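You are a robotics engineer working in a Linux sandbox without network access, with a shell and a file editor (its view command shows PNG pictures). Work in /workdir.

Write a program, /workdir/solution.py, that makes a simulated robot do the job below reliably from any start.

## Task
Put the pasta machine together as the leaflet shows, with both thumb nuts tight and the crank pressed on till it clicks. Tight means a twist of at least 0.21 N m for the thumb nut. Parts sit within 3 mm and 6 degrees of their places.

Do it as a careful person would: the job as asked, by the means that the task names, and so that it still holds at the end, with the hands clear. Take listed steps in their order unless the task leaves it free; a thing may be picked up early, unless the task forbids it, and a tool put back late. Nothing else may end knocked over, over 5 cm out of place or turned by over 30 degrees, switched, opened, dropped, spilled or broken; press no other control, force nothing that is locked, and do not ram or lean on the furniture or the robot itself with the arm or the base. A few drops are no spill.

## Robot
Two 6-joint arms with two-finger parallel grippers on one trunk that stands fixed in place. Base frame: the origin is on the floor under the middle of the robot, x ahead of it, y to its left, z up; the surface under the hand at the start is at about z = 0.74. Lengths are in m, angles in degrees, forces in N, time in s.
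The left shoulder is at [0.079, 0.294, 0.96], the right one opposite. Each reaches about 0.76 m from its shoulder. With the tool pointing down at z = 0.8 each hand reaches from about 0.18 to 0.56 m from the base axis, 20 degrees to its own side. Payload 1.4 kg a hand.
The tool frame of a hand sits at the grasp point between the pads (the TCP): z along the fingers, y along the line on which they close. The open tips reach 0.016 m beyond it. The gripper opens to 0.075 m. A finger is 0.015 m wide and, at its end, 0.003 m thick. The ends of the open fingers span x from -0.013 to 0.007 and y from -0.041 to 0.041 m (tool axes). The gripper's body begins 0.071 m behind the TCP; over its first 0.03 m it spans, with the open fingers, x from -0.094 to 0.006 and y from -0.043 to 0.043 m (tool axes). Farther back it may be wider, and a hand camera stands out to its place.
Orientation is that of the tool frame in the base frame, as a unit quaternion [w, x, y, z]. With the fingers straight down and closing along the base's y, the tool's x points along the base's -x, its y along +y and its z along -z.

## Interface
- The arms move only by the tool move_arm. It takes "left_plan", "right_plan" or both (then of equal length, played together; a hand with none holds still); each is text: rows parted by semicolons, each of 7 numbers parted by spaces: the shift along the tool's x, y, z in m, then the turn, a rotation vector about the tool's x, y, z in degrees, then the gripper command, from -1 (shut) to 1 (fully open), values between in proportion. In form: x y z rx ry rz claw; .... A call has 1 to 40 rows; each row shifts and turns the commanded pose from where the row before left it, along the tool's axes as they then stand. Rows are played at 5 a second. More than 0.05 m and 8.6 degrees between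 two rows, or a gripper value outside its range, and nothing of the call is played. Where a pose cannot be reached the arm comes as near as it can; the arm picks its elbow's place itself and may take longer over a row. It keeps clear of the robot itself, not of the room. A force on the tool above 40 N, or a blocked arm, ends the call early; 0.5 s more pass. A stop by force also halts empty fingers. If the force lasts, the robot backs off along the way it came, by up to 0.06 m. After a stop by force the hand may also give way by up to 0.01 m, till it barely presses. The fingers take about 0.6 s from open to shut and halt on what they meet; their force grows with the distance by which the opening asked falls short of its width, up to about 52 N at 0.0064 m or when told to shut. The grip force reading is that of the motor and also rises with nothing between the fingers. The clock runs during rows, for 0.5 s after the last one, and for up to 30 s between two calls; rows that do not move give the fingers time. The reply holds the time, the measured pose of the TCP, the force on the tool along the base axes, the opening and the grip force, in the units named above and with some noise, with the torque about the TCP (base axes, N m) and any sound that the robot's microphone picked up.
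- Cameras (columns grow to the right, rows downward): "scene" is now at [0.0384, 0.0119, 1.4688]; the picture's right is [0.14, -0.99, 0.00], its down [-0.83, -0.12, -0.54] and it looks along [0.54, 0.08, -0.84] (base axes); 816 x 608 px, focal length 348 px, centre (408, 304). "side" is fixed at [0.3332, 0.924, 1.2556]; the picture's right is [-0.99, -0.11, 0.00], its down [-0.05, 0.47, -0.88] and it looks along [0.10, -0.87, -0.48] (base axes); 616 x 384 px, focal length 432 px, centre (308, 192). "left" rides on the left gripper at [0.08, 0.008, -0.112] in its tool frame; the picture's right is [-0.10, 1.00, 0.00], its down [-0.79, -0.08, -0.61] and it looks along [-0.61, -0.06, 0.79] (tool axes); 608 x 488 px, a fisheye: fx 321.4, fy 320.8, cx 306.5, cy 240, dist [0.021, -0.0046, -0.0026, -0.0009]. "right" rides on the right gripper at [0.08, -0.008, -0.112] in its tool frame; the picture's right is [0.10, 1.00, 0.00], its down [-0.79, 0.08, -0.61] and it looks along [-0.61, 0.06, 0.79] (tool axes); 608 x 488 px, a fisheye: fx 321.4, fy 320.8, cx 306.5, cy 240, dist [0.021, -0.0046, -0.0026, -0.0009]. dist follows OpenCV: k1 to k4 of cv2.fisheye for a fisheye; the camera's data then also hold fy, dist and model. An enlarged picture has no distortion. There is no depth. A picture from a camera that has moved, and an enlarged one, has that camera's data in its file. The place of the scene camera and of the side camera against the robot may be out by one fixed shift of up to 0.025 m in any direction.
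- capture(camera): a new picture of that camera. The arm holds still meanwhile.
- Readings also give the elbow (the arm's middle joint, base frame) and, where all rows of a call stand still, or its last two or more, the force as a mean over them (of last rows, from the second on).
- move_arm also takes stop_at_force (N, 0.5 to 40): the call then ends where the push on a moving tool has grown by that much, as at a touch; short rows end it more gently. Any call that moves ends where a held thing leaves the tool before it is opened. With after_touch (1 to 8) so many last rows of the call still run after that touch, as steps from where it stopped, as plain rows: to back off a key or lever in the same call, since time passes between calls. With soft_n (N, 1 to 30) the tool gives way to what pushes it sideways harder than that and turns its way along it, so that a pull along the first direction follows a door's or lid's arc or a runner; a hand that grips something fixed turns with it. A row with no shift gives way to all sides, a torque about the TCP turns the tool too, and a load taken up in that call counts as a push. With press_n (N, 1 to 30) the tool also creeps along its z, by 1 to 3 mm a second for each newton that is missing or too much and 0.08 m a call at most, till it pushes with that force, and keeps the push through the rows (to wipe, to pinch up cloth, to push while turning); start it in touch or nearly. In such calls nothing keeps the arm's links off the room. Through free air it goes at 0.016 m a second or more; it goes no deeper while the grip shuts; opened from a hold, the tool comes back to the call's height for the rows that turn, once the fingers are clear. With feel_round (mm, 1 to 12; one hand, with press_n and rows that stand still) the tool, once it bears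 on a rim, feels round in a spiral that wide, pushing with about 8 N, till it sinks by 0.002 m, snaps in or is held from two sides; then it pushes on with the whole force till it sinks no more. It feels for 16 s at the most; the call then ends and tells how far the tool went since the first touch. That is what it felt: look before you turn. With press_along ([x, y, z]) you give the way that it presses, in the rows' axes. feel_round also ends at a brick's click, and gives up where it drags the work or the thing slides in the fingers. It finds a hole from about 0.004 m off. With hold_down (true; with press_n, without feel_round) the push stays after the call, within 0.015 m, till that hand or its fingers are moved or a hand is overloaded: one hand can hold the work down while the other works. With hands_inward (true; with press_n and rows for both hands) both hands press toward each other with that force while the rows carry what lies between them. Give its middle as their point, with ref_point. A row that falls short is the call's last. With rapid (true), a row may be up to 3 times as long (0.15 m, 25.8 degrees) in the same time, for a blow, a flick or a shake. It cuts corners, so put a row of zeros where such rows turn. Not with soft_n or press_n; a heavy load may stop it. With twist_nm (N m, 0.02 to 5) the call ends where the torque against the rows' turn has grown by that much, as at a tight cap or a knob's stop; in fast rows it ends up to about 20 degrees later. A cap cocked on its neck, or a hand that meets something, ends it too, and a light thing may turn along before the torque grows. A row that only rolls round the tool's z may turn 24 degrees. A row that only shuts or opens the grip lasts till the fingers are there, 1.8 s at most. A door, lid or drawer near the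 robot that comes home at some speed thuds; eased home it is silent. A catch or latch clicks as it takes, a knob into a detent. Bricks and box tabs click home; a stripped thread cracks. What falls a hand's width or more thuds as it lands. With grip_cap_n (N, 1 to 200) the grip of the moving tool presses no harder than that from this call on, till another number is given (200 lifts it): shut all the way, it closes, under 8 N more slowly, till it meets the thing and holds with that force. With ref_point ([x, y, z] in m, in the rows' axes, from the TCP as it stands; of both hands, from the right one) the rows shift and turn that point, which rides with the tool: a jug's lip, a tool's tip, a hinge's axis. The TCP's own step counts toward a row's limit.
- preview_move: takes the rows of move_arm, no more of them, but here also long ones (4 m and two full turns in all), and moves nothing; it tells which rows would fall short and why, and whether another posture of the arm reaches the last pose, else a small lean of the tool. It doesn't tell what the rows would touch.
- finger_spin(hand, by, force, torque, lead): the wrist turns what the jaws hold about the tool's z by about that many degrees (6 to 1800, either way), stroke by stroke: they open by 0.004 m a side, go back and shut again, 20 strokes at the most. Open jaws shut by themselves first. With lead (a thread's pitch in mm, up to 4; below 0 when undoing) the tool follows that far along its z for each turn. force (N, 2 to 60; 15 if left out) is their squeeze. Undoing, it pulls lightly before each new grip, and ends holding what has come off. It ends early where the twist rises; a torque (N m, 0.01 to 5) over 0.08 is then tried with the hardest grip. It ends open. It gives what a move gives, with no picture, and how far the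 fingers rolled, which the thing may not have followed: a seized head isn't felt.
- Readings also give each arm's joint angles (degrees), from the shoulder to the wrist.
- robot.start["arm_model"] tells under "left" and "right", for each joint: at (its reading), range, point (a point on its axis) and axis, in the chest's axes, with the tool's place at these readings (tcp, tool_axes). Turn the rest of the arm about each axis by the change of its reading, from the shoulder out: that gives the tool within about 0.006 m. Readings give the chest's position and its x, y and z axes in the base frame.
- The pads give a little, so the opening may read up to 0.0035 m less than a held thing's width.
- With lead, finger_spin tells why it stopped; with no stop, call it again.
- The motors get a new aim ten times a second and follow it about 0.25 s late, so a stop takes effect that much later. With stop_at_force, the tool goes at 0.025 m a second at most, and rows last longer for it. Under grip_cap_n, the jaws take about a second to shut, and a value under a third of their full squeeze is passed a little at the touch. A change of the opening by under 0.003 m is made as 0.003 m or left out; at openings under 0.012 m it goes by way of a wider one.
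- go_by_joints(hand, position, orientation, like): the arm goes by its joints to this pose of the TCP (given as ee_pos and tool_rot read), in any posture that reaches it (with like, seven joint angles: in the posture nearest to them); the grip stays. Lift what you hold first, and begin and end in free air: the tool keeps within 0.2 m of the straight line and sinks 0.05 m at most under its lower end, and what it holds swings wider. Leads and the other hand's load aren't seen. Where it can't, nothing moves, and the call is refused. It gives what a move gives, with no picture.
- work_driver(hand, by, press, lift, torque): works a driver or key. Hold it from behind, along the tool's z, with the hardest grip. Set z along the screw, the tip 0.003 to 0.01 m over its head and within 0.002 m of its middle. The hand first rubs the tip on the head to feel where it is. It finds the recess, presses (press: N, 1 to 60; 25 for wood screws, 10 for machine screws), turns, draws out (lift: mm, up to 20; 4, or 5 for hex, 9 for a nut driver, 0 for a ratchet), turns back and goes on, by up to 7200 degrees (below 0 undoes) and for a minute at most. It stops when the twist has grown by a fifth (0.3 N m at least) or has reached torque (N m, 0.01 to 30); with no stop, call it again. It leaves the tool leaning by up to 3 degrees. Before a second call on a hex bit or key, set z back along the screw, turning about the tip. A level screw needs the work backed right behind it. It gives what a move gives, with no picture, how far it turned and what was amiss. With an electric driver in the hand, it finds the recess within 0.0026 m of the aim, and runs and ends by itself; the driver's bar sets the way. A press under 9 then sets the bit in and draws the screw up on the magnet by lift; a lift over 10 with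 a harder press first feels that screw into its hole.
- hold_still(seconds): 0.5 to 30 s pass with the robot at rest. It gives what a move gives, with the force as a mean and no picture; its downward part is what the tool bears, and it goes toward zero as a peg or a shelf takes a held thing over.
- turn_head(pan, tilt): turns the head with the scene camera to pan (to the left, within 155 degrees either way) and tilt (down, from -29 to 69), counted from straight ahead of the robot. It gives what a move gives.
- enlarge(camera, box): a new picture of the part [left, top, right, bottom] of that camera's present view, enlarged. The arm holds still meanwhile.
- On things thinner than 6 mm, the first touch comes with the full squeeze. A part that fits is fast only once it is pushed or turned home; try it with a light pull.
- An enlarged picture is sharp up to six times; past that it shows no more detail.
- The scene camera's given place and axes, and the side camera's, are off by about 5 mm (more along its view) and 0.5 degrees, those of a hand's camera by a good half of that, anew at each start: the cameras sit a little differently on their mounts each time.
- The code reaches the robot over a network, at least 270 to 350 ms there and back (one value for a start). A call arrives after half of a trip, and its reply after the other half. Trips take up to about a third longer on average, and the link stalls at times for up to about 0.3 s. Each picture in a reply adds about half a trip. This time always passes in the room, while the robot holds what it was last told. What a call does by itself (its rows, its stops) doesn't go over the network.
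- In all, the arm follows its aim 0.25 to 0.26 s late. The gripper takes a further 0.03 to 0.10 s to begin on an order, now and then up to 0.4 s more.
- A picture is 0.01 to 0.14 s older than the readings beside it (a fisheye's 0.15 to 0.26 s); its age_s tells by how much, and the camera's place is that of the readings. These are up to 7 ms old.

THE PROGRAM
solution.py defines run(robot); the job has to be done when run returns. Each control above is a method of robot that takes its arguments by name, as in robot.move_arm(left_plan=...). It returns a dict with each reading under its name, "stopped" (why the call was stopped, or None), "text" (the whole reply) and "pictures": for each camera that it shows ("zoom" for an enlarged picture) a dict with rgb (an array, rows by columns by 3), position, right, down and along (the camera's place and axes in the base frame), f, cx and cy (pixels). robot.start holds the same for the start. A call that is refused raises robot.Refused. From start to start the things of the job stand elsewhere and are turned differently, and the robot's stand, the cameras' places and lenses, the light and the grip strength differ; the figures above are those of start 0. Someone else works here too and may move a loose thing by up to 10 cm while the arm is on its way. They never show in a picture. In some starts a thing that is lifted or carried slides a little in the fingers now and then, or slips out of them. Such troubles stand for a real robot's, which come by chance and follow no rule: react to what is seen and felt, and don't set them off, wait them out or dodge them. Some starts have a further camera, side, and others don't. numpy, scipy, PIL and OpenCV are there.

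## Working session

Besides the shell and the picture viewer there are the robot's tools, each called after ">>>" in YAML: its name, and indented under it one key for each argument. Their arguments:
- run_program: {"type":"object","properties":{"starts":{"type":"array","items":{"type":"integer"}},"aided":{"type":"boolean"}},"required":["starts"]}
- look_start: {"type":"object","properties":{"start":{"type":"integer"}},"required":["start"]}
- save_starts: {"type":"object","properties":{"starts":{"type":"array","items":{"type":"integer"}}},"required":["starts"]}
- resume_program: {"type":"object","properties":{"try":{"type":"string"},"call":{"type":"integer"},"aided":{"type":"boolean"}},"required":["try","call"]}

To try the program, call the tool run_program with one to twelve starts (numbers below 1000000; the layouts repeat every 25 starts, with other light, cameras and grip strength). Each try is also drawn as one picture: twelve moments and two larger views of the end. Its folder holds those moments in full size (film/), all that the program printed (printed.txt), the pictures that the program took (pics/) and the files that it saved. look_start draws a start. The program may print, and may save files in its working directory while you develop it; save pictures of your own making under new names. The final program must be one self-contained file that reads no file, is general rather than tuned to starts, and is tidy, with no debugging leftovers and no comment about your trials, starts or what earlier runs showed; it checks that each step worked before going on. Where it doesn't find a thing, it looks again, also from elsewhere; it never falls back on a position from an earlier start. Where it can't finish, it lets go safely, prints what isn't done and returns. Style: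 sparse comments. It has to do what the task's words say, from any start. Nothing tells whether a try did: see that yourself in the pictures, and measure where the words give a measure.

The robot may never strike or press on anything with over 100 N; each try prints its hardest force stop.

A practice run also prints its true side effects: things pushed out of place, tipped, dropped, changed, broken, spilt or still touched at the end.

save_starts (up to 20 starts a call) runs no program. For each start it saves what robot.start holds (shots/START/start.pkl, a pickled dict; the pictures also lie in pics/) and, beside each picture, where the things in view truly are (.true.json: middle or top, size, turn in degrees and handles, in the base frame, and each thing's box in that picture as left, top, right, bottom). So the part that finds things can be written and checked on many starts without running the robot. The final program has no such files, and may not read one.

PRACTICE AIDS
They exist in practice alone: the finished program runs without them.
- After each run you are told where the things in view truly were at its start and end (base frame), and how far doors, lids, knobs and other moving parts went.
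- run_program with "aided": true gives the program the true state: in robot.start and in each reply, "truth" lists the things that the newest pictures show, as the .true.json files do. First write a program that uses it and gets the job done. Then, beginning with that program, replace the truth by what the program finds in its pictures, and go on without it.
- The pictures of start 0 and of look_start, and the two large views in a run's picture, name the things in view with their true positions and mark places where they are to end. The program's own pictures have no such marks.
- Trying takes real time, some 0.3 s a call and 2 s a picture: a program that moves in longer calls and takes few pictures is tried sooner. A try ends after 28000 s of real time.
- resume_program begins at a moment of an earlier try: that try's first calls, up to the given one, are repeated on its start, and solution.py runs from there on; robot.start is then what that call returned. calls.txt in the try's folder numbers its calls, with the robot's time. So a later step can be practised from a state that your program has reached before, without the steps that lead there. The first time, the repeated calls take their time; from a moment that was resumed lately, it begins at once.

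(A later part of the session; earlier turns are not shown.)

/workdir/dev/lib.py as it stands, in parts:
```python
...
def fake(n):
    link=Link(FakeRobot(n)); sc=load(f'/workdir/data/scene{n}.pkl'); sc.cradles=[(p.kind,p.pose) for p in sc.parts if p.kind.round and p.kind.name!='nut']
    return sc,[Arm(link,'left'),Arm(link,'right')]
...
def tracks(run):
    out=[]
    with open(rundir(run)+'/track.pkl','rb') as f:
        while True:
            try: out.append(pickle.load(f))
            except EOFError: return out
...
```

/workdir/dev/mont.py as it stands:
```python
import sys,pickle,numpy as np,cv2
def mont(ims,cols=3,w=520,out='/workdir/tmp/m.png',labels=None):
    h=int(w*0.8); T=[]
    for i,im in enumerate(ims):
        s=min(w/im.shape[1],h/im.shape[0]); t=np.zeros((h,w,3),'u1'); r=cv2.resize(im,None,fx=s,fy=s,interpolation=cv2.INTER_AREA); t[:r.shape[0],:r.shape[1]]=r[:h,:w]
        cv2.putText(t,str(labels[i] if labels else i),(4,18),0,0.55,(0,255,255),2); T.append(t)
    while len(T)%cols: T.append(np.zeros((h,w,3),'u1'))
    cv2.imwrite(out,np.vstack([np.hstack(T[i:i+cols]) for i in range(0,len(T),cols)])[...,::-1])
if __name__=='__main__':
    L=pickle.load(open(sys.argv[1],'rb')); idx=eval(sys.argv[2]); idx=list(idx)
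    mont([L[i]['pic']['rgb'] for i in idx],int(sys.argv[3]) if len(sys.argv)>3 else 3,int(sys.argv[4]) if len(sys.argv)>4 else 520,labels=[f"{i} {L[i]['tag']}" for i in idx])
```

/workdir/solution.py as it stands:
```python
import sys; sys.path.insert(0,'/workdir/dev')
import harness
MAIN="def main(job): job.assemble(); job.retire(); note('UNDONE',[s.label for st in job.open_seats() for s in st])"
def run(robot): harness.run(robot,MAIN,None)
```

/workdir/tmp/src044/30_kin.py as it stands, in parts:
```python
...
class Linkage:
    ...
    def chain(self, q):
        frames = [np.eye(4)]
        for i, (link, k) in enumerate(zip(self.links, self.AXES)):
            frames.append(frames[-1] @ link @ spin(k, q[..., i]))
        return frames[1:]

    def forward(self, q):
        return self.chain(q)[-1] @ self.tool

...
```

```bash
cd /workdir; cat src/50_scene.py src/30_kin.py src/35_hand.py
```

```text
# ---------------------------------------------------------------- what is where

PARTS = {"guard": 1, "grooved roller": 2, "feed table": 1, "keeper": 2, "drive roller": 1, "smooth roller": 1,
         "block": 4, "gear": 4, "crank": 1, "nut": 2}
FRAME, STAND = SHAPES["frame"], (SHAPES["stand"], np.eye(4))


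class Part:
    """A part at a pose, checked if a hand's camera gave it; once it is fitted, seat is its pose in the frame."""

    def __init__(self, kind, M, merit=1.0):
        self.kind, self.pose, self.merit, self.checked, self.seat = kind, M, merit, False, None

    @property
    def body(self):
        return self.kind.shape, self.pose

    @property
    def middle(self):
        return apply(self.pose, self.kind.shape.middle)


def circle(centre, radius):
    return centre[:2] + radius * spin(2, np.arange(0, 360, 15))[:, :2, 0]


def within(ring, points):
    """Whether points lie in a convex polygon that runs anticlockwise."""
    inward = (np.roll(ring, -1, 0) - ring) @ [[0, 1], [-1, 0]]
    return np.all(points[..., :2] @ inward.T > (ring * inward).sum(1), axis=-1)


def levelled(M):
    return pose(turn(Z, heading(M[:3, 0])), (*M[:2, 3], TABLE_Z))


def in_sight(bodies, eye, points):
    return trace(bodies, eye, unit(points - eye))[0] > np.linalg.norm(points - eye, axis=1)


def grid_over(points, step):
    """The points of a level grid over the extent of some others."""
    return np.stack(np.meshgrid(*map(np.arange, points.min(0)[:2], points.max(0)[:2], [step] * 2)), -1).reshape(-1, 2)


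def stitch(link, points, zoom=4):
    """One sharp picture from the head of all that lies between some points, made of enlarged tiles."""
    picture = link.picture("scene")
    size, pixels = np.array(picture["rgb"].shape[1::-1]), View(picture).pixels(points)
    low, high = np.maximum(pixels.min(0), 0).astype(int), np.minimum(pixels.max(0), size).astype(int)
    image = cv2.resize(picture["rgb"][low[1]:high[1], low[0]:high[0]], None, fx=zoom, fy=zoom)
    whole = {"rgb": image, "f": zoom * picture["f"], "cx": zoom * (picture["cx"] - low[0]),
             "cy": zoom * (picture["cy"] - low[1]), **{k: picture[k] for k in ("position", "right", "down", "along")}}
    base, cuts = image.copy(), [np.linspace(a, b, int(np.ceil((b - a) * 3.6 / n)) + 1) for a, b, n in zip(low, high, size)]
    for (left, right), (top, bottom) in itertools.product(*(zip(c, c[1:]) for c in cuts)):
        tile = link.picture("scene", np.clip([left - 1, top - 1, right + 1, bottom + 1], 0, np.tile(size, 2)))
        k = whole["f"] / tile["f"]
        A = np.c_[k * np.eye(2), [whole[c] - 0.5 - k * (tile[c] - 0.5) for c in ("cx", "cy")]]
        under = cv2.warpAffine(base, A, tile["rgb"].shape[1::-1], flags=cv2.WARP_INVERSE_MAP, borderMode=cv2.BORDER_REPLICATE)
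        gain = np.median(((under[::4, ::4] + 1.0) / (tile["rgb"][::4, ::4] + 1.0)).reshape(-1, 3), 0)
        cv2.warpAffine(np.uint8(np.clip(tile["rgb"] * gain, 0, 255)), A, image.shape[1::-1], image,
                       cv2.INTER_LINEAR, cv2.BORDER_TRANSPARENT)
    return whole


class Scene:
    def __init__(self):
        self.frame, self.eye, self.white, self.bench, self.region = [None] * 5
        self.mats, self.fixtures, self.parts, self.phantoms, self.failures = [], [STAND], [], [], []
        self.cloth, self.bare, self.cradles, self.dropped = np.zeros((0, 3)), None, [], []

    def floor(self, xy, inset=0.0):
        xy = np.asarray(xy)[..., :2]
        on = [np.all(np.abs((xy - M[:2, 3]) @ M[:2, :2]) < SHAPES["mat"].hi[:2] - inset, axis=-1) for M in self.mats]
        return np.where(np.any(on, axis=0), MAT_Z, TABLE_Z)

    def gap_under(self, kind, M):
        """How far a part seems to lie above what it rests on, if the arm's own error can account for that."""
        skin = apply(M, kind.shape.skin())
        height = (skin[:, 2] - self.floor(skin, 4 * MM)).min()
        height -= kind.lift * (height > kind.lift - 4.5 * MM)
        return height * (-8 * MM < height < 5 * MM)

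    def set_frame(self, F):
        self.frame = levelled(F)
        for part in self.fitted():
            part.pose = self.frame @ part.seat

    def fitted(self):
        return [part for part in self.parts if part.seat is not None]

    def machine(self, F, without=None):
        """The frame with the parts that sit squarely in it as one shape, and the other fitted parts as bodies."""
        parts = [part for part in self.fitted() if part is not without]
        square = [part for part in parts if part.kind.name not in ("gear", "nut", "crank")]
        solids = [Moved(solid, part.seat[:3, 3]) for part in square for solid in part.kind.shape.solids]
        return Shape(FRAME.solids + solids), [(part.kind.shape, F @ part.seat) for part in parts if part not in square]

    def assembly(self):
        return [(FRAME, self.frame), *(part.body for part in self.fitted())]

    def on_machine(self, shape, M):
        return distance_to(self.assembly(), apply(M, shape.skin())) < 5 * MM

    def lose(self, part):
        self.parts.remove(part)
        self.dropped.append(part.kind)

    def strays(self, view, kind, others):
        """The pose, if any, at which a picture shows a dropped part on the machine."""
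        merit, M = perched(view, kind, self.assembly(), others) if kind in self.dropped else (0, None)
        return [M] if merit > 0.2 else []

    def loose(self, kind=None):
        return [part for part in self.parts if part.seat is None and kind in (None, part.kind)]

    def bodies(self, *without):
        frame = [] if self.frame is None else [(FRAME, self.frame)]
        return [*frame, *self.fixtures, *(part.body for part in self.parts if part not in without)]

    def points(self, centre, *without, near=0.075, far=0.32):
        """Points on everything round a place: dense near it, sparse farther off."""
        return gather(self.bodies(*without), centre, near, far, self.cloth)

    def shunned(self, tools):
        """The cost of tool poses for being like ones that have failed."""
        costs = np.zeros(len(tools))
        for T in self.failures:
            apart = np.linalg.norm((tools - T)[:, :3] * [1, 1, 1, 25], axis=(1, 2))
            costs += 6 * (1 - ramp(apart, 0.2, 0.9))
        return costs

    def find_bench(self, picture):
        """Finds the frame, the leaflet and the mats in a picture from the head."""
        view = View(picture)
        centre = view.on_plane(view.centre, MAT_Z)[0, :2]
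        view.white = self.white = mat_colour(view, centre, [STAND])
        frames = search(view, KINDS["frame"], 1, circle(centre, 0.6), lambda xy: TABLE_Z, [STAND], 2)
        if not frames or frames[0][0] < 0.25:
            return False
        self.frame, self.fixtures = levelled(frames[0][1]), [STAND]
        leaflets = search(view, KINDS["leaflet"], 1, circle(2 * centre, 0.7), lambda xy: TABLE_Z, self.bodies(), 2)
        self.fixtures += [(SHAPES["leaflet"], M) for merit, M in leaflets[:1] if merit > 0.4]
        mats = find_mats(view, self.frame[:2, 3], self.bodies())
        self.mats = sorted((M for _, M in mats), key=lambda M: heading(M[:3, 3]))
        self.bench = turn(Z, heading(self.mats[1][:3, 3] - self.mats[0][:3, 3]) - 90)
        self.region = self.outline((0.06, 0.15), 0.15)
        return min(score for score, _ in mats) > 0.55

    def outline(self, before, beyond):
        """The rectangle round both mats, widened on its near and right sides and on the other two."""
        corners = np.vstack([apply(inv(self.bench) @ M, SHAPES["mat"].corners) for M in self.mats])[:, :2]
        (x0, y0), (x1, y1) = corners.min(0) - before, corners.max(0) + beyond
        return np.array([(x0, y0), (x1, y0), (x1, y1), (x0, y1)]) @ self.bench[:2, :2].T

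    def level(self, view):
        """Sets the head camera right by the frame, which stands flat on the table, and by the robot's own stand."""
        found = refine(view, FRAME, self.frame, (15, 15, 15, 1, 1, 2), self.fixtures, 0.02, 4 * MM).pose
        eye = levelled(found) @ inv(found) @ view.pose
        stand = refine(view.placed(eye), *STAND, (12, 12, 1, 0.2, 0.2, 0.5), (), 0.025, 4 * MM)
        back = shift(-stand.pose[0, 3] * X * (stand.support > 0.7 and stand.length > 15))
        self.frame, self.eye = back @ levelled(found), back @ eye
        right = view.placed(self.eye)

        def carried(shape, M, blur):
            M = pose(M, right.on_plane(view.pixels(M[:3, 3]), TABLE_Z)[0])
            return fit(right, shape, M, (4, 4, 0.3, 0.2, 0.2, 1), [STAND, (FRAME, self.frame)], blur).pose

        self.mats = [levelled(carried(SHAPES["mat"], M, 3 * MM)) for M in self.mats]
        self.fixtures[1:] = [(shape, carried(shape, M, 5 * MM)) for shape, M in self.fixtures[1:]]

    def read(self, view, arms):
        """Finds the frame and the loose parts anew in a sharp picture from the head."""
        if self.eye is None:
            self.level(view)
        view, before, self.parts = view.placed(self.eye), self.loose(), self.fitted()
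        self.sight_frame(view)
        for name, count in PARTS.items():
            known = [part for part in before if part.kind.name == name]
            self.parts += [part for part in known if part.checked and self.unmoved(view, part, arms)]
            count -= sum(part.kind.name == name for part in self.parts)
            if count > 0:
                self.collect(view, KINDS[name], count, arms, [part.pose for part in known if part not in self.parts])
        self.map_table(view, arms)
        self.cradles = self.cradles or [(part.kind, part.pose) for part in self.parts if part.kind.lift]
        show_survey(self, view)  #dev

    def unmoved(self, view, part, others):
        """Whether a picture shows a part where it was, or cannot show that place."""
        known = [*self.bodies(), *others]
        shown = in_sight(known, view.pose[:3, 3], apply(part.pose, part.kind.shape.skin()))
        return shown.mean() < 0.6 or seen_again(view, *part.body, known)[1] is part.pose

    def sight_frame(self, view):
        machine, others = self.machine(self.frame)
        found = refine(view, machine, self.frame, (20, 20, 0.5, 0.2, 0.2, 8), self.fixtures + others, 0.03, 4 * MM)
        if found.support < 0.35:
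            frames = search(view, KINDS["frame"], 1, self.region, lambda xy: TABLE_Z, self.fixtures, 1)
            found = found._replace(pose=frames[0][1]) if frames and frames[0][0] > 0.2 else found
        self.set_frame(found.pose)

    def collect(self, view, kind, count, others, hints):
        """Adds the best finds of a kind; the more often they have proved false, the clearer they must be."""
        hints = hints + self.strays(view, kind, others)
        found = search(view, kind, count, self.region, self.floor, [*self.bodies(), *others], 8, hints, partial(self.trust, kind))
        least = min(0.17 + 0.04 * sum(kind is other for other, _ in self.phantoms), 0.29)
        self.parts += [Part(kind, M, merit) for merit, M in found[:count] if merit > least]

    def remoteness(self, kind, points):
        """How far points lie from the mats, or from the frame if such a part has been dropped."""
        places = [(SHAPES["mat"], M) for M in self.mats] + [(FRAME, self.frame)] * (kind in self.dropped)
        return np.min([shape.bound.distance(apply(inv(M), points)) for shape, M in places], 0).clip(0)

    def trust(self, kind, M):
        """A find counts for less far from the mats, and where a hand has looked for it in vain."""
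        middle = apply(M, kind.shape.middle)
        vain = sum(kind is other and norm(middle - place) < 0.015 for other, place in self.phantoms)
        return (1 - 0.25 * ramp(self.remoteness(kind, [middle])[0], 0.03, 0.15)) * 0.5 ** vain * plausibility(kind.shape, M) ** 2

    def map_table(self, view, arms):
        """Notes where the cloth lies, and where the table is bare and level."""
        grain, small = 2 * MM, view.halved(2)
        points, colours, seen = plan_view(small, self.region.mean(0), 0.7, grain, self.bodies() + arms)
        inside = [within(ring, points) for ring in (self.outline((0, 0.35), 0.3), self.outline((-0.005, 0.04), 0.04))]
        logs = np.log(colours / view.white + 0.1)
        blue = (seen & inside[0] & (logs[..., 2] - logs[..., 0] > 0.4))[::4, ::4]
        self.cloth = np.vstack([points[::4, ::4][blue] + height * Z for height in (0.005, 0.025)])
        busy = np.abs(cv2.GaussianBlur(logs, (0, 0), 0.8) - cv2.GaussianBlur(logs, (0, 0), 4)).max(2) > 0.13
        step = cv2.morphologyEx(np.float32(self.floor(points)), cv2.MORPH_GRADIENT, np.ones((3, 3))) > MM
        self.bare = (seen & inside[1] & ~busy & ~step, points[0, 0, :2], grain)

    def bare_room(self, without, avoid):
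        """A function that tells how far points lie inside the bare stretches of the table."""
        bare, origin, grain = self.bare

        def cells(xy):
            return tuple(np.clip((xy[..., :2] - origin) / grain + 0.5, 0, len(bare) - 1).astype(int).T[::-1])

        bare = np.uint8(bare)
        bare[cells(gather([body for body in self.bodies(without) if body is not STAND], self.frame[:3, 3], 0, 1))] = 0
        margin = apply(self.frame, Box((-150, 150), (-115, 115), (0, 1), RED).skin(3 * MM))
        bare[cells(margin)] = 0
        for place in avoid:
            cv2.circle(bare, [int(v) for v in cells(place)[::-1]], int(0.12 / grain), 0, -1)
        room = cv2.distanceTransform(bare, cv2.DIST_L2, 5) * grain
        return lambda xy: room[cells(xy)].T


def gather(bodies, centre, near, far, extra=np.zeros((0, 3))):
    found = [extra[np.linalg.norm(extra - centre, axis=1) < far]]
    for shape, M in bodies:
        distance = shape.bound.distance(apply(inv(M), [centre]))[0]
        for spacing, low, high in ((3 * MM, 0, near), (10 * MM, near, far)):
            if distance < high:
                points = apply(M, shape.skin(spacing * (1 + (shape.size > 0.4))))
                distances = np.linalg.norm(points - centre, axis=1)
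                found.append(points[(distances >= low) & (distances < high) & (points[:, 2] > TABLE_Z + MM)])
    return np.vstack(found)
# ---------------------------------------------------------------- arm geometry

def spin(k, angles):
    """Rotations about axis k, one for each angle (degrees), as poses."""
    c, s = np.cos(np.radians(angles)), np.sin(np.radians(angles))
    i, j = (k + 1) % 3, (k + 2) % 3
    M = np.zeros(np.shape(angles) + (4, 4))
    M[..., k, k] = M[..., 3, 3] = 1
    M[..., i, i], M[..., j, j], M[..., j, i], M[..., i, j] = c, c, s, -s
    return M


class Linkage:
    """Six joints in degrees: swing, shoulder, elbow, wrist pitch, wrist yaw and roll."""

    SHOULDER, UPPER, FORE, WRIST, TCP = 0.02, 0.264, (0.245, 0.06), 0.074, (0.044, 0, 0.1663)
    AXES = (2, 1, 1, 1, 2, 0)
    LISTED = [0, 1, 3, 4, 5, 6]
    STIFFNESS = np.radians([80, 80, 80, 10, 10, 10])

    def __init__(self, start, name):
        model, side = start["arm_model"][name], 1 if name == "right" else -1
        self.base = np.r_[model["point"][0][:2], model["point"][1][2]] + np.round(start["chest position"], 3)
        self.signs, self.zeros = np.array([side, 1, 1, 1, -side, side]), np.array([0, 0, 90, 0, 90, 0])
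        self.low, self.high = np.sort([self.from_listed(ends) for ends in np.array(model["range"]).T], axis=0)
        self.links = [shift(self.base), shift(self.SHOULDER, 0, 0), shift(0, 0, self.UPPER),
                      shift(self.FORE[0], 0, self.FORE[1]), shift(self.WRIST, 0, 0), np.eye(4)]
        self.tool = turn(Y, 90) @ shift(self.TCP)

    def from_listed(self, angles):
        return (np.asarray(angles)[self.LISTED] - self.zeros) * self.signs

    def chain(self, q):
        frames = [np.eye(4)]
        for i, (link, k) in enumerate(zip(self.links, self.AXES)):
            frames.append(frames[-1] @ link @ spin(k, q[..., i]))
        return frames[1:]

    def forward(self, q):
        return self.chain(q)[-1] @ self.tool

    def deflection(self, q, force, point):
        """How far the joints' commands must lead for the hand to exert a force at a point (tool axes)."""
        frames = self.chain(q)
        place = (frames[-1] @ self.tool @ np.r_[point, 1])[..., :3]
        torques = [(M[..., :3, k] * np.cross(place - M[..., :3, 3], force)).sum(-1) for M, k in zip(frames, self.AXES)]
        return np.stack(torques, -1) / self.STIFFNESS

    def inverse(self, T):
        """Joint angles for tool poses, and how many degrees they keep from the joints' ends."""
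        wrist = T[..., :3, 3] - T[..., :3, :3] @ self.TCP - self.base
        swung = np.degrees(np.arctan2(wrist[..., 1], wrist[..., 0]))
        R = spin(2, -swung)[..., :3, :3] @ T[..., :3, :3]
        y, z = R[..., 1], R[..., 2]
        pitch = np.arctan2(-z[..., 2], z[..., 0])
        out = np.hypot(wrist[..., 0], wrist[..., 1]) - self.SHOULDER - self.WRIST * np.cos(pitch)
        up = wrist[..., 2] + self.WRIST * np.sin(pitch)
        span, fore = np.hypot(out, up), np.hypot(*self.FORE)
        cosine = (self.UPPER ** 2 + span ** 2 - fore ** 2) / (2 * self.UPPER * span)
        shoulder = np.arctan2(out, up) - np.arccos(np.clip(cosine, -1, 1))
        slope = (np.arctan2(self.UPPER * np.cos(shoulder) - up, out - self.UPPER * np.sin(shoulder))
                 + np.arctan2(self.FORE[1], self.FORE[0]))
        top = np.stack([np.sin(pitch), 0 * pitch, np.cos(pitch)], -1)
        roll = np.arctan2((y * top).sum(-1), (y * np.cross(top, z)).sum(-1))
        angles = [shoulder, slope - shoulder, pitch - slope, np.arcsin(np.clip(z[..., 1], -1, 1)), roll]
        q = wrap(np.stack([swung, *np.degrees(angles)], -1))
        return q, np.where(cosine < 1, self.margin(q), -90)

    def margin(self, q):
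        stretch = (q[..., 2] + 66) / 2
        return np.minimum(np.minimum(q - self.low, self.high - q).min(-1), stretch)
# ---------------------------------------------------------------- the hand's shape

FINGER_SECTIONS = ((16, -7, 3), (-10, -29, 7), (-40, -58, 17), (-55, -94, 22), (-72, -94, 22))
PALM = [Box((-94, 7), (-43, 43), (-101, -69), HAND), Rod(2, (-44, 0), (-140, -101), 33, HAND),
        Box((-85, -3), (-42, 42), (-205, -135), HAND)]
CAMERA = [Box((70, 110), (-24, 24), (-137, -96), HAND), Box((-15, 75), (-8, 8), (-130, -110), HAND)]
LINKS = [Shape([Rod(2, (0, 0), (-100, 25), 42, OTHER)]),
         Shape([Box((-25, 25), (-32, 32), (-20, 180), OTHER), Box((-32, 32), (-44, 44), (180, 295), OTHER)]),
         Shape([Box((-25, 90), (-44, 44), (0, 85), OTHER), Box((90, 275), (-32, 32), (35, 85), OTHER)]),
         Shape([Box((-25, 105), (-38, 38), (-30, 65), OTHER)])]
BULGES = ((2, (0.12, 0, 0.06), 0.04), (2, (0.19, 0, 0.06), 0.04), (2, (0.25, 0, 0.06), 0.04),
          (3, (0.02, 0, 0.017), 0.052), (3, (0.075, 0, 0.017), 0.052))
BALLS = (((-0.044, 0, -0.085), 0.06), ((-0.044, 0, -0.17), 0.06), ((0.09, 0, -0.116), 0.035))
FULL_GAP, TIP = 75 * MM, 16 * MM * Z


def finger(inner, side=1, extra=0):
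    rings = [((back - extra, 6.5 + extra), sorted([side * (inner - extra / 2), side * (inner + thick + extra)]),
              z + extra * (z > 0)) for z, back, thick in FINGER_SECTIONS]
    return [Taper(a, b, HAND) for a, b in zip(rings, rings[1:])]


def hand_shape(opening):
    """The hand as it hides things from its camera, a little larger than life."""
    return Shape(PALM + [solid for side in SIDES for solid in finger(opening / MM / 2, side, 2)])


class Field:
    """Distances from some solids, tabulated."""

    def __init__(self, solids, grain, reach):
        shape = Shape(solids)
        self.lo, self.grain = shape.lo - reach, grain
        grid = np.stack(np.meshgrid(*map(np.arange, self.lo, shape.hi + reach, [grain] * 3), indexing="ij"), -1)
        self.table = np.float32([shape.distance(layer.reshape(-1, 3)).reshape(layer.shape[:2]) for layer in grid])

    def __call__(self, *coordinates):
        index = [np.clip((c - lo) / self.grain + 0.5, 0, n - 1).astype(np.int32)
                 for c, lo, n in zip(coordinates, self.lo.tolist(), self.table.shape)]
        return self.table[tuple(index)]


FINGER_FIELD, BODY_FIELD = Field(finger(0), MM, 30 * MM), Field(PALM + CAMERA, 3 * MM, 40 * MM)


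def in_tool(tools, points):
    tools, points = np.float32(tools), np.float32(points)
    return tools[:, :3, :3].transpose(0, 2, 1) @ (points.T[None] - tools[:, :3, 3:])


def clearance(tools, narrow, wide, points):
    """How near the points come to the hand at each tool pose, with its opening between narrow and wide."""
    room = np.full(len(tools), 0.03)
    narrow, wide = (np.broadcast_to(np.float32(v) / 2, len(tools))[:, None] for v in (narrow, wide))
    for i in range(0, len(tools) if len(points) else 0, 40):
        part = slice(i, i + 40)
        x, y, z = in_tool(tools[part], points).transpose(1, 0, 2)
        out = np.abs(y) - np.clip(np.abs(y), narrow[part], wide[part])
        room[part] = np.minimum(FINGER_FIELD(x, out, z).min(1), BODY_FIELD(x, y, z).min(1) - 3 * MM)
    return room


def extremes(tools, wide):
    """The hand's outermost points at each tool pose; the first eight are the finger tips'."""
    tips = np.array([(x, s * y, z, s) for z, back, thick in (FINGER_SECTIONS[0], FINGER_SECTIONS[3])
                     for x in (back, 6.5) for y in (0, thick) for s in SIDES])
    rest = np.vstack([Shape([solid]).corners for solid in (PALM[0], PALM[2], CAMERA[0])])
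    local = np.vstack([tips[:, :3] * MM, rest]) + np.multiply.outer(
        np.broadcast_to(wide, len(tools)) / 2, np.outer(np.r_[tips[:, 3], np.zeros(len(rest))], Y))
    return local @ tools[:, :3, :3].transpose(0, 2, 1) + tools[:, None, :3, 3]
```

```bash
cd /workdir; grep -h -i -o "out of reach[^\"]\{0,200\}\|blocked[^\"]\{0,200\}" runs/04*/raw.txt | sed 's/[0-9.]\+/N/g' | cut -c1-170 | sort | uniq -c | sort -rn | head -20; cat dev/lib.py | head -80
```

```text
     15 out of reach, approached as far as the arm can=row N (row N: the arm would meet the robot's body; short by N m and N degrees) left joints allow a turn about the tool's z 
      2 blocked; the commanded pose is now the measured one time=N left joints allow a turn about the tool's z of=[N, -N] stops so far=N stopped in row N (left hand)=the arm was 
      1 out of reach, approached as far as the arm can=row N (row N: the arm would meet the robot's body; short by N m and N degrees) right joints allow a turn about the tool's z
      1 out of reach, approached as far as the arm can=row N (row N: the arm can't take that pose from this posture; short by N m and N degrees) right joints allow a turn about t
      1 blocked (arm near the robot's body); the commanded pose is now the measured one time=N right joints allow a turn about the tool's z of=[N, -N] stops so far=N stopped in r
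      1 blocked (arm near the robot's body); the commanded pose is now the measured one
import sys,glob,pickle,json,time,os
def note(*a,**k): pass
show=show_survey=mark=track=note
for _f in sorted(glob.glob(os.environ.get('SRC','/workdir/src')+'/*.py')): exec(compile(open(_f).read(),_f,'exec'))
np.set_printoptions(precision=4, suppress=True, linewidth=170)
from mont import mont
def load(p): return pickle.load(open(p,'rb'))
def truth(s):
    seen={}
    for c in ['scene','left','right','side']:
        try: t=json.load(open(f'/workdir/shots/{s%25}/pics/000_{c}.true.json'))
        except: continue
        for th in t['things']: seen[(th['name'],tuple(th['centre']))]=th
    return list(seen.values())
def true_frame(s):
    t=[t for t in truth(s) if 'frame' in t['name']][0]; return pose(turn(Z,t['yaw']),[*t['centre'][:2],0.74])
def draw(view,items,k=1,others=(),gamma=1,box=None):
    x0,y0,x1,y1=[int(x) for x in box] if box is not None else (0,0,*view.image.shape[1::-1]); x0=max(x0,0); y0=max(y0,0)
    im=view.image[y0:y1,x0:x1]; im=cv2.resize((255*(im/255).clip(0,1)**gamma).astype('u1'),None,fx=k,fy=k,interpolation=cv2.INTER_CUBIC)
    for i,(sh,M) in enumerate(items):
        o=outline(view,sh,M,[x for j,x in enumerate(items) if j!=i]+list(others),step=4/k)
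        for p,w in zip(o.pixels,o.weights): cv2.circle(im,tuple(np.round(((p-[x0,y0]+.5)*k-.5)*16).astype(int)),12,(0,255,0) if w>.5 else (0,220,255),-1,cv2.LINE_AA,4)
    return im
def closeup(view,sh,M,w=400,others=(),gamma=.7,pad=.15):
    c=view.pixels(apply(M,sh.corners)); lo,hi=c.min(0),c.max(0); h=max(hi[0]-lo[0],(hi[1]-lo[1])/.8)*(.5+pad); m=(lo+hi)/2
    H,W=view.image.shape[:2]; m=np.clip(m,0,[W,H]); h=min(h,2000)
    return draw(view,[(sh,M)],w/2/h,others,gamma,[m[0]-h,m[1]-.8*h,m[0]+h,m[1]+.8*h])
def mosaic(s):
    """stitched 4x picture of a parked survey"""
    f=glob.glob(f'/workdir/runs/013_start{s}/log.pkl') or glob.glob(f'/workdir/runs/007_start{s}/log.pkl'); L=[l['pic'] for l in load(f[0]) if l['cam']=='scene']; p=L[0]; k=4
    im=cv2.resize(p['rgb'],None,fx=k,fy=k,interpolation=cv2.INTER_CUBIC); out={**p,'f':p['f']*k,'cx':p['cx']*k,'cy':p['cy']*k}
    base=im.copy()
    for t in sorted(L[1:],key=lambda t:t['f']):
        a=out['f']/t['f']; A=np.array([[a,0,out['cx']-.5-a*(t['cx']-.5)],[0,a,out['cy']-.5-a*(t['cy']-.5)]])
        old=cv2.warpAffine(base,A,t['rgb'].shape[1::-1],flags=cv2.WARP_INVERSE_MAP|cv2.INTER_LINEAR,borderMode=cv2.BORDER_REPLICATE)[::4,::4]+1.; gain=np.median((old/(t['rgb'][::4,::4]+1.)).reshape(-1,3),0)
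        cv2.warpAffine((t['rgb']*gain).clip(0,255).astype('u1'),A,im.shape[1::-1],im,cv2.INTER_LINEAR,cv2.BORDER_TRANSPARENT)
    out['rgb']=im; return p,out
import copyreg
def _kind(n): return KINDS[n]
def _shape(n): return SHAPES[n]
copyreg.pickle(Kind,lambda k:(_kind,(k.name,)))
def _red_shape(s):
    for n,x in SHAPES.items():
        if x is s: return _shape,(n,)
    return Shape,(s.solids,s.roughness/MM,s.berth/MM)
copyreg.pickle(Shape,_red_shape)
def sheet(files,cols=2,w=1000,h=520):
    ims=[cv2.resize(cv2.imread(f),(w,h),interpolation=cv2.INTER_AREA) for f in files]
    while len(ims)%cols: ims.append(ims[0]*0)
    cv2.imwrite('/workdir/tmp/m.png',np.vstack([np.hstack(ims[i:i+cols]) for i in range(0,len(ims),cols)]))
class FakeRobot:
    def __init__(s,n): s.start=load(f'/workdir/shots/{n}/start.pkl')
def fake(n):
    link=Link(FakeRobot(n)); sc=load(f'/workdir/data/scene{n}.pkl'); sc.cradles=[(p.kind,p.pose) for p in sc.parts if p.kind.round and p.kind.name!='nut']
    return sc,[Arm(link,'left'),Arm(link,'right')]
LAYOUTS=list(range(25))
def _view(d,shape):
    v=View.__new__(View); v.__dict__.update(d); v.image=np.broadcast_to(np.float32(0),shape); v.cache={}; return v
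copyreg.pickle(View,lambda v:(_view,({k:x for k,x in vars(v).items() if k not in('image','cache')},v.image.shape)))
def rundir(k): return k if '/' in str(k) else sorted(glob.glob(f'/workdir/runs/{k}*'))[0]
def seen(run,n,name=''):
    """(view, record) of a logged fit"""
    d=rundir(run); rec=load(sorted(glob.glob(f'{d}/see/{n:04d}_{name}*.pkl'))[0]); return View(pic(d,rec['pic']),rec['white'],True).placed(rec['pose']),rec
def pic(run,n):
    d=load(f'{rundir(run)}/raw/{n}.pkl'); d['rgb']=cv2.imdecode(d['rgb'],1); return d
def filepic(f):
    d=json.load(open(f+'.json')); d['rgb']=cv2.imread(f+'.png')[...,::-1].copy(); return d
def _copy(s):
    v=View.__new__(View); v.__dict__.update(s.__dict__); return v
View.__copy__=_copy

def tracks(run):
    out=[]
    with open(rundir(run)+'/track.pkl','rb') as f:
        while True:
            try: out.append(pickle.load(f))
            except EOFError: return out
def refresh(job):
    """re-make the steps of a pickled job after the sources changed"""
    new=rated_steps()
```

```bash
cd /workdir; sed -n 80,140p dev/lib.py; cat dev/harness.py; cat dev/build.py; grep -n "robot's body" runs/04*/raw.txt | cut -c1-420 | head -24
```

```text
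    new=rated_steps()
    for a,b in zip(itertools.chain(*job.steps),itertools.chain(*new)):
        b.part=a.part; b.fast=getattr(a,"fast",a.part is not None and b.label!="crank")
        if a.part is not None: a.part.seat=pose(a.part.seat,b.pose[:3,3])
    job.scene.__dict__.setdefault("failures",[]); job.scene.__dict__.setdefault("dropped",[]); job.__dict__.setdefault("recovered",0); job.link.__dict__.setdefault("clicks",0); job.__dict__.setdefault("placed",True); job.__dict__.setdefault("surveyed",True); job.gears=[s for s in itertools.chain(*new) if s.label in [g.label for g in getattr(job,"gears",[t for t in itertools.chain(*new) if t.kind.name=="gear"])]]
    for a in job.arms:
        if not hasattr(a,'tints'): a.tints=[a.white/a.white[1]]
    for p in job.scene.parts: p.__dict__.setdefault('checked',False)
    job.steps=new; job.scene.set_frame(job.scene.frame)
View.glare=False
def remount(job,step):
    arm=[a for a in job.arms if a.load][0]; part=arm.load.part; best=[]
    for seat in [s for s in job.steps[step] if s.part is None and s.kind is part.kind]:
        g=job.goal(seat,part); i=job.arms.index(arm)
        k=int(np.argmin([min(norm(G-S@inv(arm.load.pose)) for S in part.kind.turns) for G in GRIPS[part.kind.name].tools]))
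        best.append((g.holds[i,k],seat,g,(i,k)))
    c,seat,g,hold=min(best,key=lambda b:b[0]); note('cost',c); return arm,seat,g.best(hold)
def restitch(run,n,scene):
    """the stitched survey picture that ended at call n"""
    d=rundir(run); L=[l.split()[:2] for l in open(d+'/raw.txt')]; L={int(a):b for a,b in L}; k=n
    while L.get(k)!='enlarge': k-=1
    while L.get(k)=='enlarge': k-=1
    class Lk:
        i=k-1
        def picture(s,*a): s.i+=1; return pic(d,s.i)
    corners=np.c_[np.tile(scene.region,(2,1)),np.repeat([TABLE_Z,TABLE_Z+0.1],4)]
    return View(stitch(Lk(),corners),scene.white).placed(scene.eye)
def job_at(run,n):
    d=rundir(run); cks=sorted(int(f.split('/')[-1][:-4]) for f in glob.glob(d+'/ck/*.pkl')); return load(f'{d}/ck/{max([c for c in cks if c<=n] or cks[:1])}.pkl')[0]
import os; os.environ.setdefault('OPENBLAS_NUM_THREADS','1'); os.environ.setdefault('OMP_NUM_THREADS','1')
import lib, traceback, resource
from lib import *
cv2.setNumThreads(1)
S=dict(n=0,t=0,k=0); T0=time.time()
def fmt(x):
    if isinstance(x,(float,np.floating)): return f'{x:.4g}' if abs(x)<.1 else f'{x:.2f}'
    if isinstance(x,np.ndarray): return '['+' '.join(f'{v:.2f}' if isinstance(v,(float,np.floating)) else str(v) for v in x.ravel())+']'
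    if isinstance(x,(tuple,list)): return '('+' '.join(map(fmt,x))+')'
    return str(x)
def note(*a): LOG.write(f"{S['n']} "+' '.join(map(fmt,a))+'\n'); LOG.flush()
def show(name,view,items,others=(),*a):
    note('SEE',name,*a); k=min(1.5,800/max(view.image.shape))
    cv2.imwrite(f"see/{S['n']:04d}_{name}.jpg",draw(view,items,k,others,.75)[...,::-1])
    pickle.dump(dict(pose=view.pose,white=view.white,items=items,others=list(others),pic=S.get('pic')),open(f"see/{S['n']:04d}_{name}.pkl",'wb'))
def show_survey(sc,v):
    note('SURVEY',sc.frame[:2,3]*1e3,heading(sc.frame[:3,0]),*[f'{p.kind.name[:4]}{p.merit:.2f}' for p in sc.loose()])
    im=draw(v,[p.body for p in sc.parts]+[(FRAME,sc.frame)],.75,sc.fixtures,.75); cv2.imwrite(f"see/{S['n']:04d}_survey.jpg",im[...,::-1])
def mark(job,label='',**k):
    note('MARK',label,f"t={S['t']:.0f} real={time.time()-T0:.0f} cpu={time.process_time():.0f}"); pickle.dump((job,k),open(f"ck/{S['n']}.pkl",'wb'))
def track(a):
    with open('track.pkl','ab') as f: pickle.dump(dict(n=S['n'],t=S['t'],name=a.name,cmd=a.command.copy(),read=a.read.copy(),q=a.q,pose=a.pose,sag=a.sag.copy(),w=np.r_[a.value('ft_force'),a.value('ft_torque')],gap=a.opening,grip=float(a.value('finger_force'))),f)
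lib.track=track
lib.note,lib.show,lib.show_survey,lib.mark=note,show,show_survey,mark
class Counting:
    def __init__(s,rb): s.rb=rb; s.start=rb.start; s.Refused=rb.Refused
    def __getattr__(s,name):
        f=getattr(s.rb,name)
        def g(**k):
            S['n']+=1
            try: r=f(**k)
            except s.rb.Refused as e: note('REFUSED',name,e); raise
            S['t']=r.get('time',S['t']); S['r']=r
            if r.get('pictures') and name in('capture','enlarge'):
                p=dict(list(r['pictures'].values())[0]); p['rgb']=cv2.imencode('.png',p['rgb'],[cv2.IMWRITE_PNG_COMPRESSION,1])[1]; pickle.dump(p,open(f"raw/{S['n']}.pkl",'wb')); S['pic']=S['n']
            RAW.write(f"{S['n']} {name} { {a:(b if not isinstance(b,str) else b.count(';')+1) for a,b in k.items()} } | "+' '.join(f'{a}={r[a]}' for a in r if a not in KNOWN and r[a] is not None)+'\n'); RAW.flush()
            return r
        return g
KNOWN={'text','pictures','arm_model','truth','chest position','chest axes','head pan, tilt'}|{f'{h}_{k}' for h in('left','right') for k in('ee_pos','tool_rot','ft_force','ft_torque','finger_gap','finger_force','joint angles','elbow')}
def run(robot,main,resume):
    global LOG,RAW
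    for d in('see','ck','raw'): os.makedirs(d,exist_ok=True)
    LOG=open('log.txt','w'); RAW=open('raw.txt','w'); rb=Counting(robot); copyreg.pickle(Counting,lambda c:(int,(0,))); extra={}
    if resume:
        S['n']=int(resume[1]); job,extra=load(f'/workdir/runs/{resume[0]}/ck/{resume[1]}.pkl'); job.link.robot=rb; job.__class__=getattr(lib,'Job',lib.Handler)
    else: job=getattr(lib,'Job',lib.Handler)(rb)
    g=dict(vars(lib)); g.update(extra); g['S']=S; exec(main,g)
    try: g['main'](job)
    except Exception: note(traceback.format_exc()); print(traceback.format_exc()[-700:])
    (note if os.path.exists(f"ck/{S['n']}.pkl") else mark)(*(() if os.path.exists(f"ck/{S['n']}.pkl") else (job,)),'end'); note('mem',resource.getrusage(resource.RUSAGE_SELF).ru_maxrss//1024)
import glob,sys,re
def source():
    s='\n\n'.join(open(f).read().rstrip('\n')+'\n' for f in sorted(glob.glob('/workdir/src/*.py')))
    return ''.join(l for l in s.splitlines(True) if not l.rstrip().endswith('#dev'))
if __name__=='__main__':
    if len(sys.argv)>1:   # dev build: python3 dev/build.py "main expr or file" [resume try] [call]
        main=open(sys.argv[1]).read() if sys.argv[1].endswith('.py') else 'def main(job): '+sys.argv[1]
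        res=tuple(sys.argv[2:4]) or None
        open('/workdir/solution.py','w').write(f"import sys; sys.path.insert(0,'/workdir/dev')\nimport harness\nMAIN={main!r}\ndef run(robot): harness.run(robot,MAIN,{res!r})\n")
    else: open('/workdir/solution.py','w').write(source())
runs/041_start88/raw.txt:492:492 move_arm {'left_plan': 35} | time=1055.8 left hand out of reach, approached as far as the arm can=row 35 (row 35: the arm would meet the robot's body; short by 0.009 m and 3.0 degrees) left joints allow a turn about the tool's z of=[20.0, 0.0]
runs/044_start112/raw.txt:228:228 move_arm {'left_plan': 18} | time=617.1 left hand out of reach, approached as far as the arm can=row 18 (row 18: the arm would meet the robot's body; short by 0.009 m and 3.0 degrees) left joints allow a turn about the tool's z of=[110.0, -100.0] stops so far=1
runs/044_start120/raw.txt:798:798 move_arm {'right_plan': 21} | time=2040.3 right hand out of reach, approached as far as the arm can=row 20 (row 20: the arm would meet the robot's body; short by 0.003 m and 4.0 degrees) right joints allow a turn about the tool's z of=[0.0, -80.0]
runs/045_start122/raw.txt:37:37 move_arm {'left_plan': 18} | time=96.7 left hand out of reach, approached as far as the arm can=row 16 (row 16: the arm would meet the robot's body; short by 0.009 m and 8.0 degrees) left joints allow a turn about the tool's z of=[0.0, -240.0]
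runs/045_start122/raw.txt:71:71 move_arm {'left_plan': 18} | time=185.1 left hand out of reach, approached as far as the arm can=row 15 (row 15: the arm would meet the robot's body; short by 0.007 m and 7.0 degrees) left joints allow a turn about the tool's z of=[0.0, -240.0]
runs/045_start122/raw.txt:108:108 move_arm {'left_plan': 14} | time=276.6 left hand out of reach, approached as far as the arm can=row 1 (row 1: the arm would meet the robot's body; short by 0.008 m and 4.0 degrees) left joints allow a turn about the tool's z of=[20.0, -240.0]
runs/045_start122/raw.txt:142:142 move_arm {'left_plan': 18} | time=365.7 left hand out of reach, approached as far as the arm can=row 15 (row 15: the arm would meet the robot's body; short by 0.008 m and 8.0 degrees) left joints allow a turn about the tool's z of=[0.0, -240.0]
runs/045_start122/raw.txt:179:179 move_arm {'left_plan': 14} | time=457.5 left hand out of reach, approached as far as the arm can=row 2 (row 2: the arm would meet the robot's body; short by 0.013 m and 8.0 degrees) left joints allow a turn about the tool's z of=[0.0, -240.0]
runs/045_start122/raw.txt:213:213 move_arm {'left_plan': 18} | time=546.4 left hand out of reach, approached as far as the arm can=row 15 (row 15: the arm would meet the robot's body; short by 0.003 m and 3.0 degrees) left joints allow a turn about the tool's z of=[0.0, -240.0]
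runs/045_start122/raw.txt:247:247 move_arm {'left_plan': 18} | time=634.7 left hand out of reach, approached as far as the arm can=row 15 (row 15: the arm would meet the robot's body; short by 0.007 m and 8.0 degrees) left joints allow a turn about the tool's z of=[0.0, -240.0]
runs/045_start122/raw.txt:281:281 move_arm {'left_plan': 18} | time=723.0 left hand out of reach, approached as far as the arm can=row 15 (row 15: the arm would meet the robot's body; short by 0.006 m and 6.0 degrees) left joints allow a turn about the tool's z of=[0.0, -240.0]
runs/045_start122/raw.txt:318:318 move_arm {'left_plan': 14} | time=815.1 left hand out of reach, approached as far as the arm can=row 1 (row 1: the arm would meet the robot's body; short by 0.008 m and 4.0 degrees) left joints allow a turn about the tool's z of=[20.0, -240.0]
runs/045_start122/raw.txt:355:355 move_arm {'left_plan': 14} | time=907.3 left hand out of reach, approached as far as the arm can=row 2 (row 2: the arm would meet the robot's body; short by 0.006 m and 4.0 degrees) left joints allow a turn about the tool's z of=[0.0, -240.0]
runs/045_start122/raw.txt:389:389 move_arm {'left_plan': 18} | time=995.7 left hand out of reach, approached as far as the arm can=row 15 (row 15: the arm would meet the robot's body; short by 0.004 m and 4.0 degrees) left joints allow a turn about the tool's z of=[0.0, -240.0]
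runs/045_start122/raw.txt:423:423 move_arm {'left_plan': 18} | time=1084.1 left hand out of reach, approached as far as the arm can=row 15 (row 15: the arm would meet the robot's body; short by 0.007 m and 7.0 degrees) left joints allow a turn about the tool's z of=[0.0, -240.0]
runs/045_start122/raw.txt:457:457 move_arm {'left_plan': 18} | time=1173.0 left hand out of reach, approached as far as the arm can=row 16 (row 16: the arm would meet the robot's body; short by 0.009 m and 8.0 degrees) left joints allow a turn about the tool's z of=[0.0, -240.0]
runs/045_start138/raw.txt:443:443 move_arm {'right_plan': 19} | stopped=stopped in row 5 (right hand): the arm was blocked (arm near the robot's body); the commanded pose is now the measured one time=883.3 right joints allow a turn about the tool's z of=[0.0, -110.0] stops so far=1 stopped in row 5 (right hand)=the arm was blocked (arm near the robot's body); the commanded pose is now the measured one
```

```bash
cd /workdir; cat > /tmp/a.py <<'E'
from lib import *
sc,arms=fake(0)
def pts(arm,q):
    fr=[*arm.chain(q),arm.forward(q)]
    return np.array([np.r_[(fr[i]@np.r_[c,1])[:3],r] for i,c,r in (*BULGES,*((-1,*b) for b in BALLS))])
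for run,n in (('041_start88',492),('044_start112',228),('044_start120',798),('045_start122',37),('045_start122',108),('045_start138',443)):
    t=[t for t in tracks(run) if t['n']==n][0]; arm=arms[t['name']=='right']
    print(run,n,t['name'],t['read'].round(),t['cmd'].round()); print((pts(arm,t['read'])*1000).round().astype(int).tolist())
# closest approaches in all good moves
allp=[]
for d in sorted(glob.glob('/workdir/runs/04[0-5]*')):
    if '122' in d: continue
    try: T=tracks(d)
    except Exception as e: continue
    for t in T[::1]:
        if abs(t['read'][0])>45: allp.append((t['name'],t['read'],d[-12:],t['n']))
print(len(allp))
res=[]
for name,q,d,n in allp:
    p=pts(arms[name=='right'],q); dd=np.hypot(np.maximum(p[:,0],0),p[:,1])-p[:,3]; i=dd.argmin(); res.append((dd[i],p[i],q,name,d,n))
res.sort(key=lambda r:r[0])
for r in res[:12]: print(round(r[0]*1000),(r[1]*1000).round(),r[2].round(),*r[3:])
E
./py /tmp/a.py; grep -n "stand" src/15_parts.py
```

```text
041_start88 492 left [-99.  -2.  27.  66.  32.  90.] [-101.   -2.   27.   66.   32.   91.]
[[38, 157, 1227, 40], [29, 94, 1196, 40], [21, 41, 1171, 40], [19, 29, 1152, 52], [19, 30, 1097, 52], [64, 42, 1030, 60], [20, 47, 1102, 60], [161, 26, 1126, 35]]
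044_start112 228 left [ 17. -55.  44.  66. -19.   8.] [ 16. -57.  46.  65. -20.   5.]
[[-25, 274, 1194, 40], [41, 294, 1207, 40], [98, 311, 1218, 40], [117, 317, 1210, 52], [147, 327, 1165, 52], [182, 310, 1093, 60], [131, 323, 1159, 60], [57, 301, 1037, 35]]
044_start120 798 right [ -5. -23.  42.  73.  53. -37.] [-11. -25.  43.  74.  58. -31.]
[[108, -304, 1222, 40], [174, -310, 1200, 40], [231, -315, 1182, 40], [243, -316, 1163, 52], [242, -316, 1108, 52], [229, -249, 1060, 60], [224, -317, 1111, 60], [116, -313, 1016, 35]]
045_start122 37 left [-81. -35.  53.  72.  38.  90.] [-89. -33.  56.  70.  46.  90.]
[[60, 299, 1197, 40], [70, 233, 1175, 40], [79, 176, 1157, 40], [81, 164, 1139, 52], [81, 165, 1084, 52], [128, 189, 1021, 60], [76, 181, 1088, 60], [213, 202, 1128, 35]]
045_start122 108 left [-86. -35.  56.  69.  43.  92.] [-14. -56.  55.  49. -29.  92.]
[[60, 297, 1189, 40], [64, 232, 1163, 40], [68, 176, 1141, 40], [69, 164, 1123, 52], [69, 165, 1068, 52], [123, 186, 1010, 60], [65, 182, 1072, 60], [200, 186, 1123, 35]]
045_start138 443 right [-22.  33.  30.  64. -17.  42.] [-19. -29.  33.  75.  -3.  29.]
[[313, -401, 1101, 40], [343, -412, 1039, 40], [368, -422, 985, 40], [367, -422, 964, 52], [336, -410, 920, 52], [271, -409, 869, 60], [326, -405, 934, 60], [235, -293, 933, 35]]
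6827
-17 [  18.   29. 1153.   52.] [-99.  -2.  28.  66.  32.  90.] left /041_start88 493
-17 [  19.   29. 1152.   52.] [-99.  -2.  27.  66.  32.  90.] left /041_start88 492
6 [  19.   36. 1088.   35.] [-74.   6.   8.  74.   5. -62.] left 044_start114 173
13 [  46.  -11. 1092.   35.] [68.  4.  8. 71. -5. 71.] right 044_start114 192
29 [  60.  -23. 1012.   35.] [-79.  18.  -3.  75.  41. -73.] left 045_start138 19
39 [  97.   19. 1097.   60.] [ 83.  11.  14.  63. -32. -82.] right 045_start138 44
41 [ 101.   12. 1100.   60.] [-82.   3.  23.  56.  30. 105.] left 045_start138 31
43 [  92.   47. 1072.   60.] [-82.  -2.  35.  52.  45. 101.] left /041_start88 34
45 [  84.   -5. 1224.   40.] [-85.  39. -37.  64.  11.  67.] left 043_start113 456
45 [  72.  -34. 1014.   35.] [-77.  20.  -8.  75.  41. -71.] left 043_start113 19
45 [  63.   50. 1018.   35.] [ 76.   5.  13.  51. -35.  81.] right 045_start138 59
46 [  94.   48. 1070.   60.] [-82.  -2.  35.  52.  45. 101.] left /040_start63 34
59:    "stand": Shape([Box((-80, 162), (-432, 432), (795, 859), OTHER), Rod(2, (0, 0), (600, 795), 75, OTHER)], berth=9),
```

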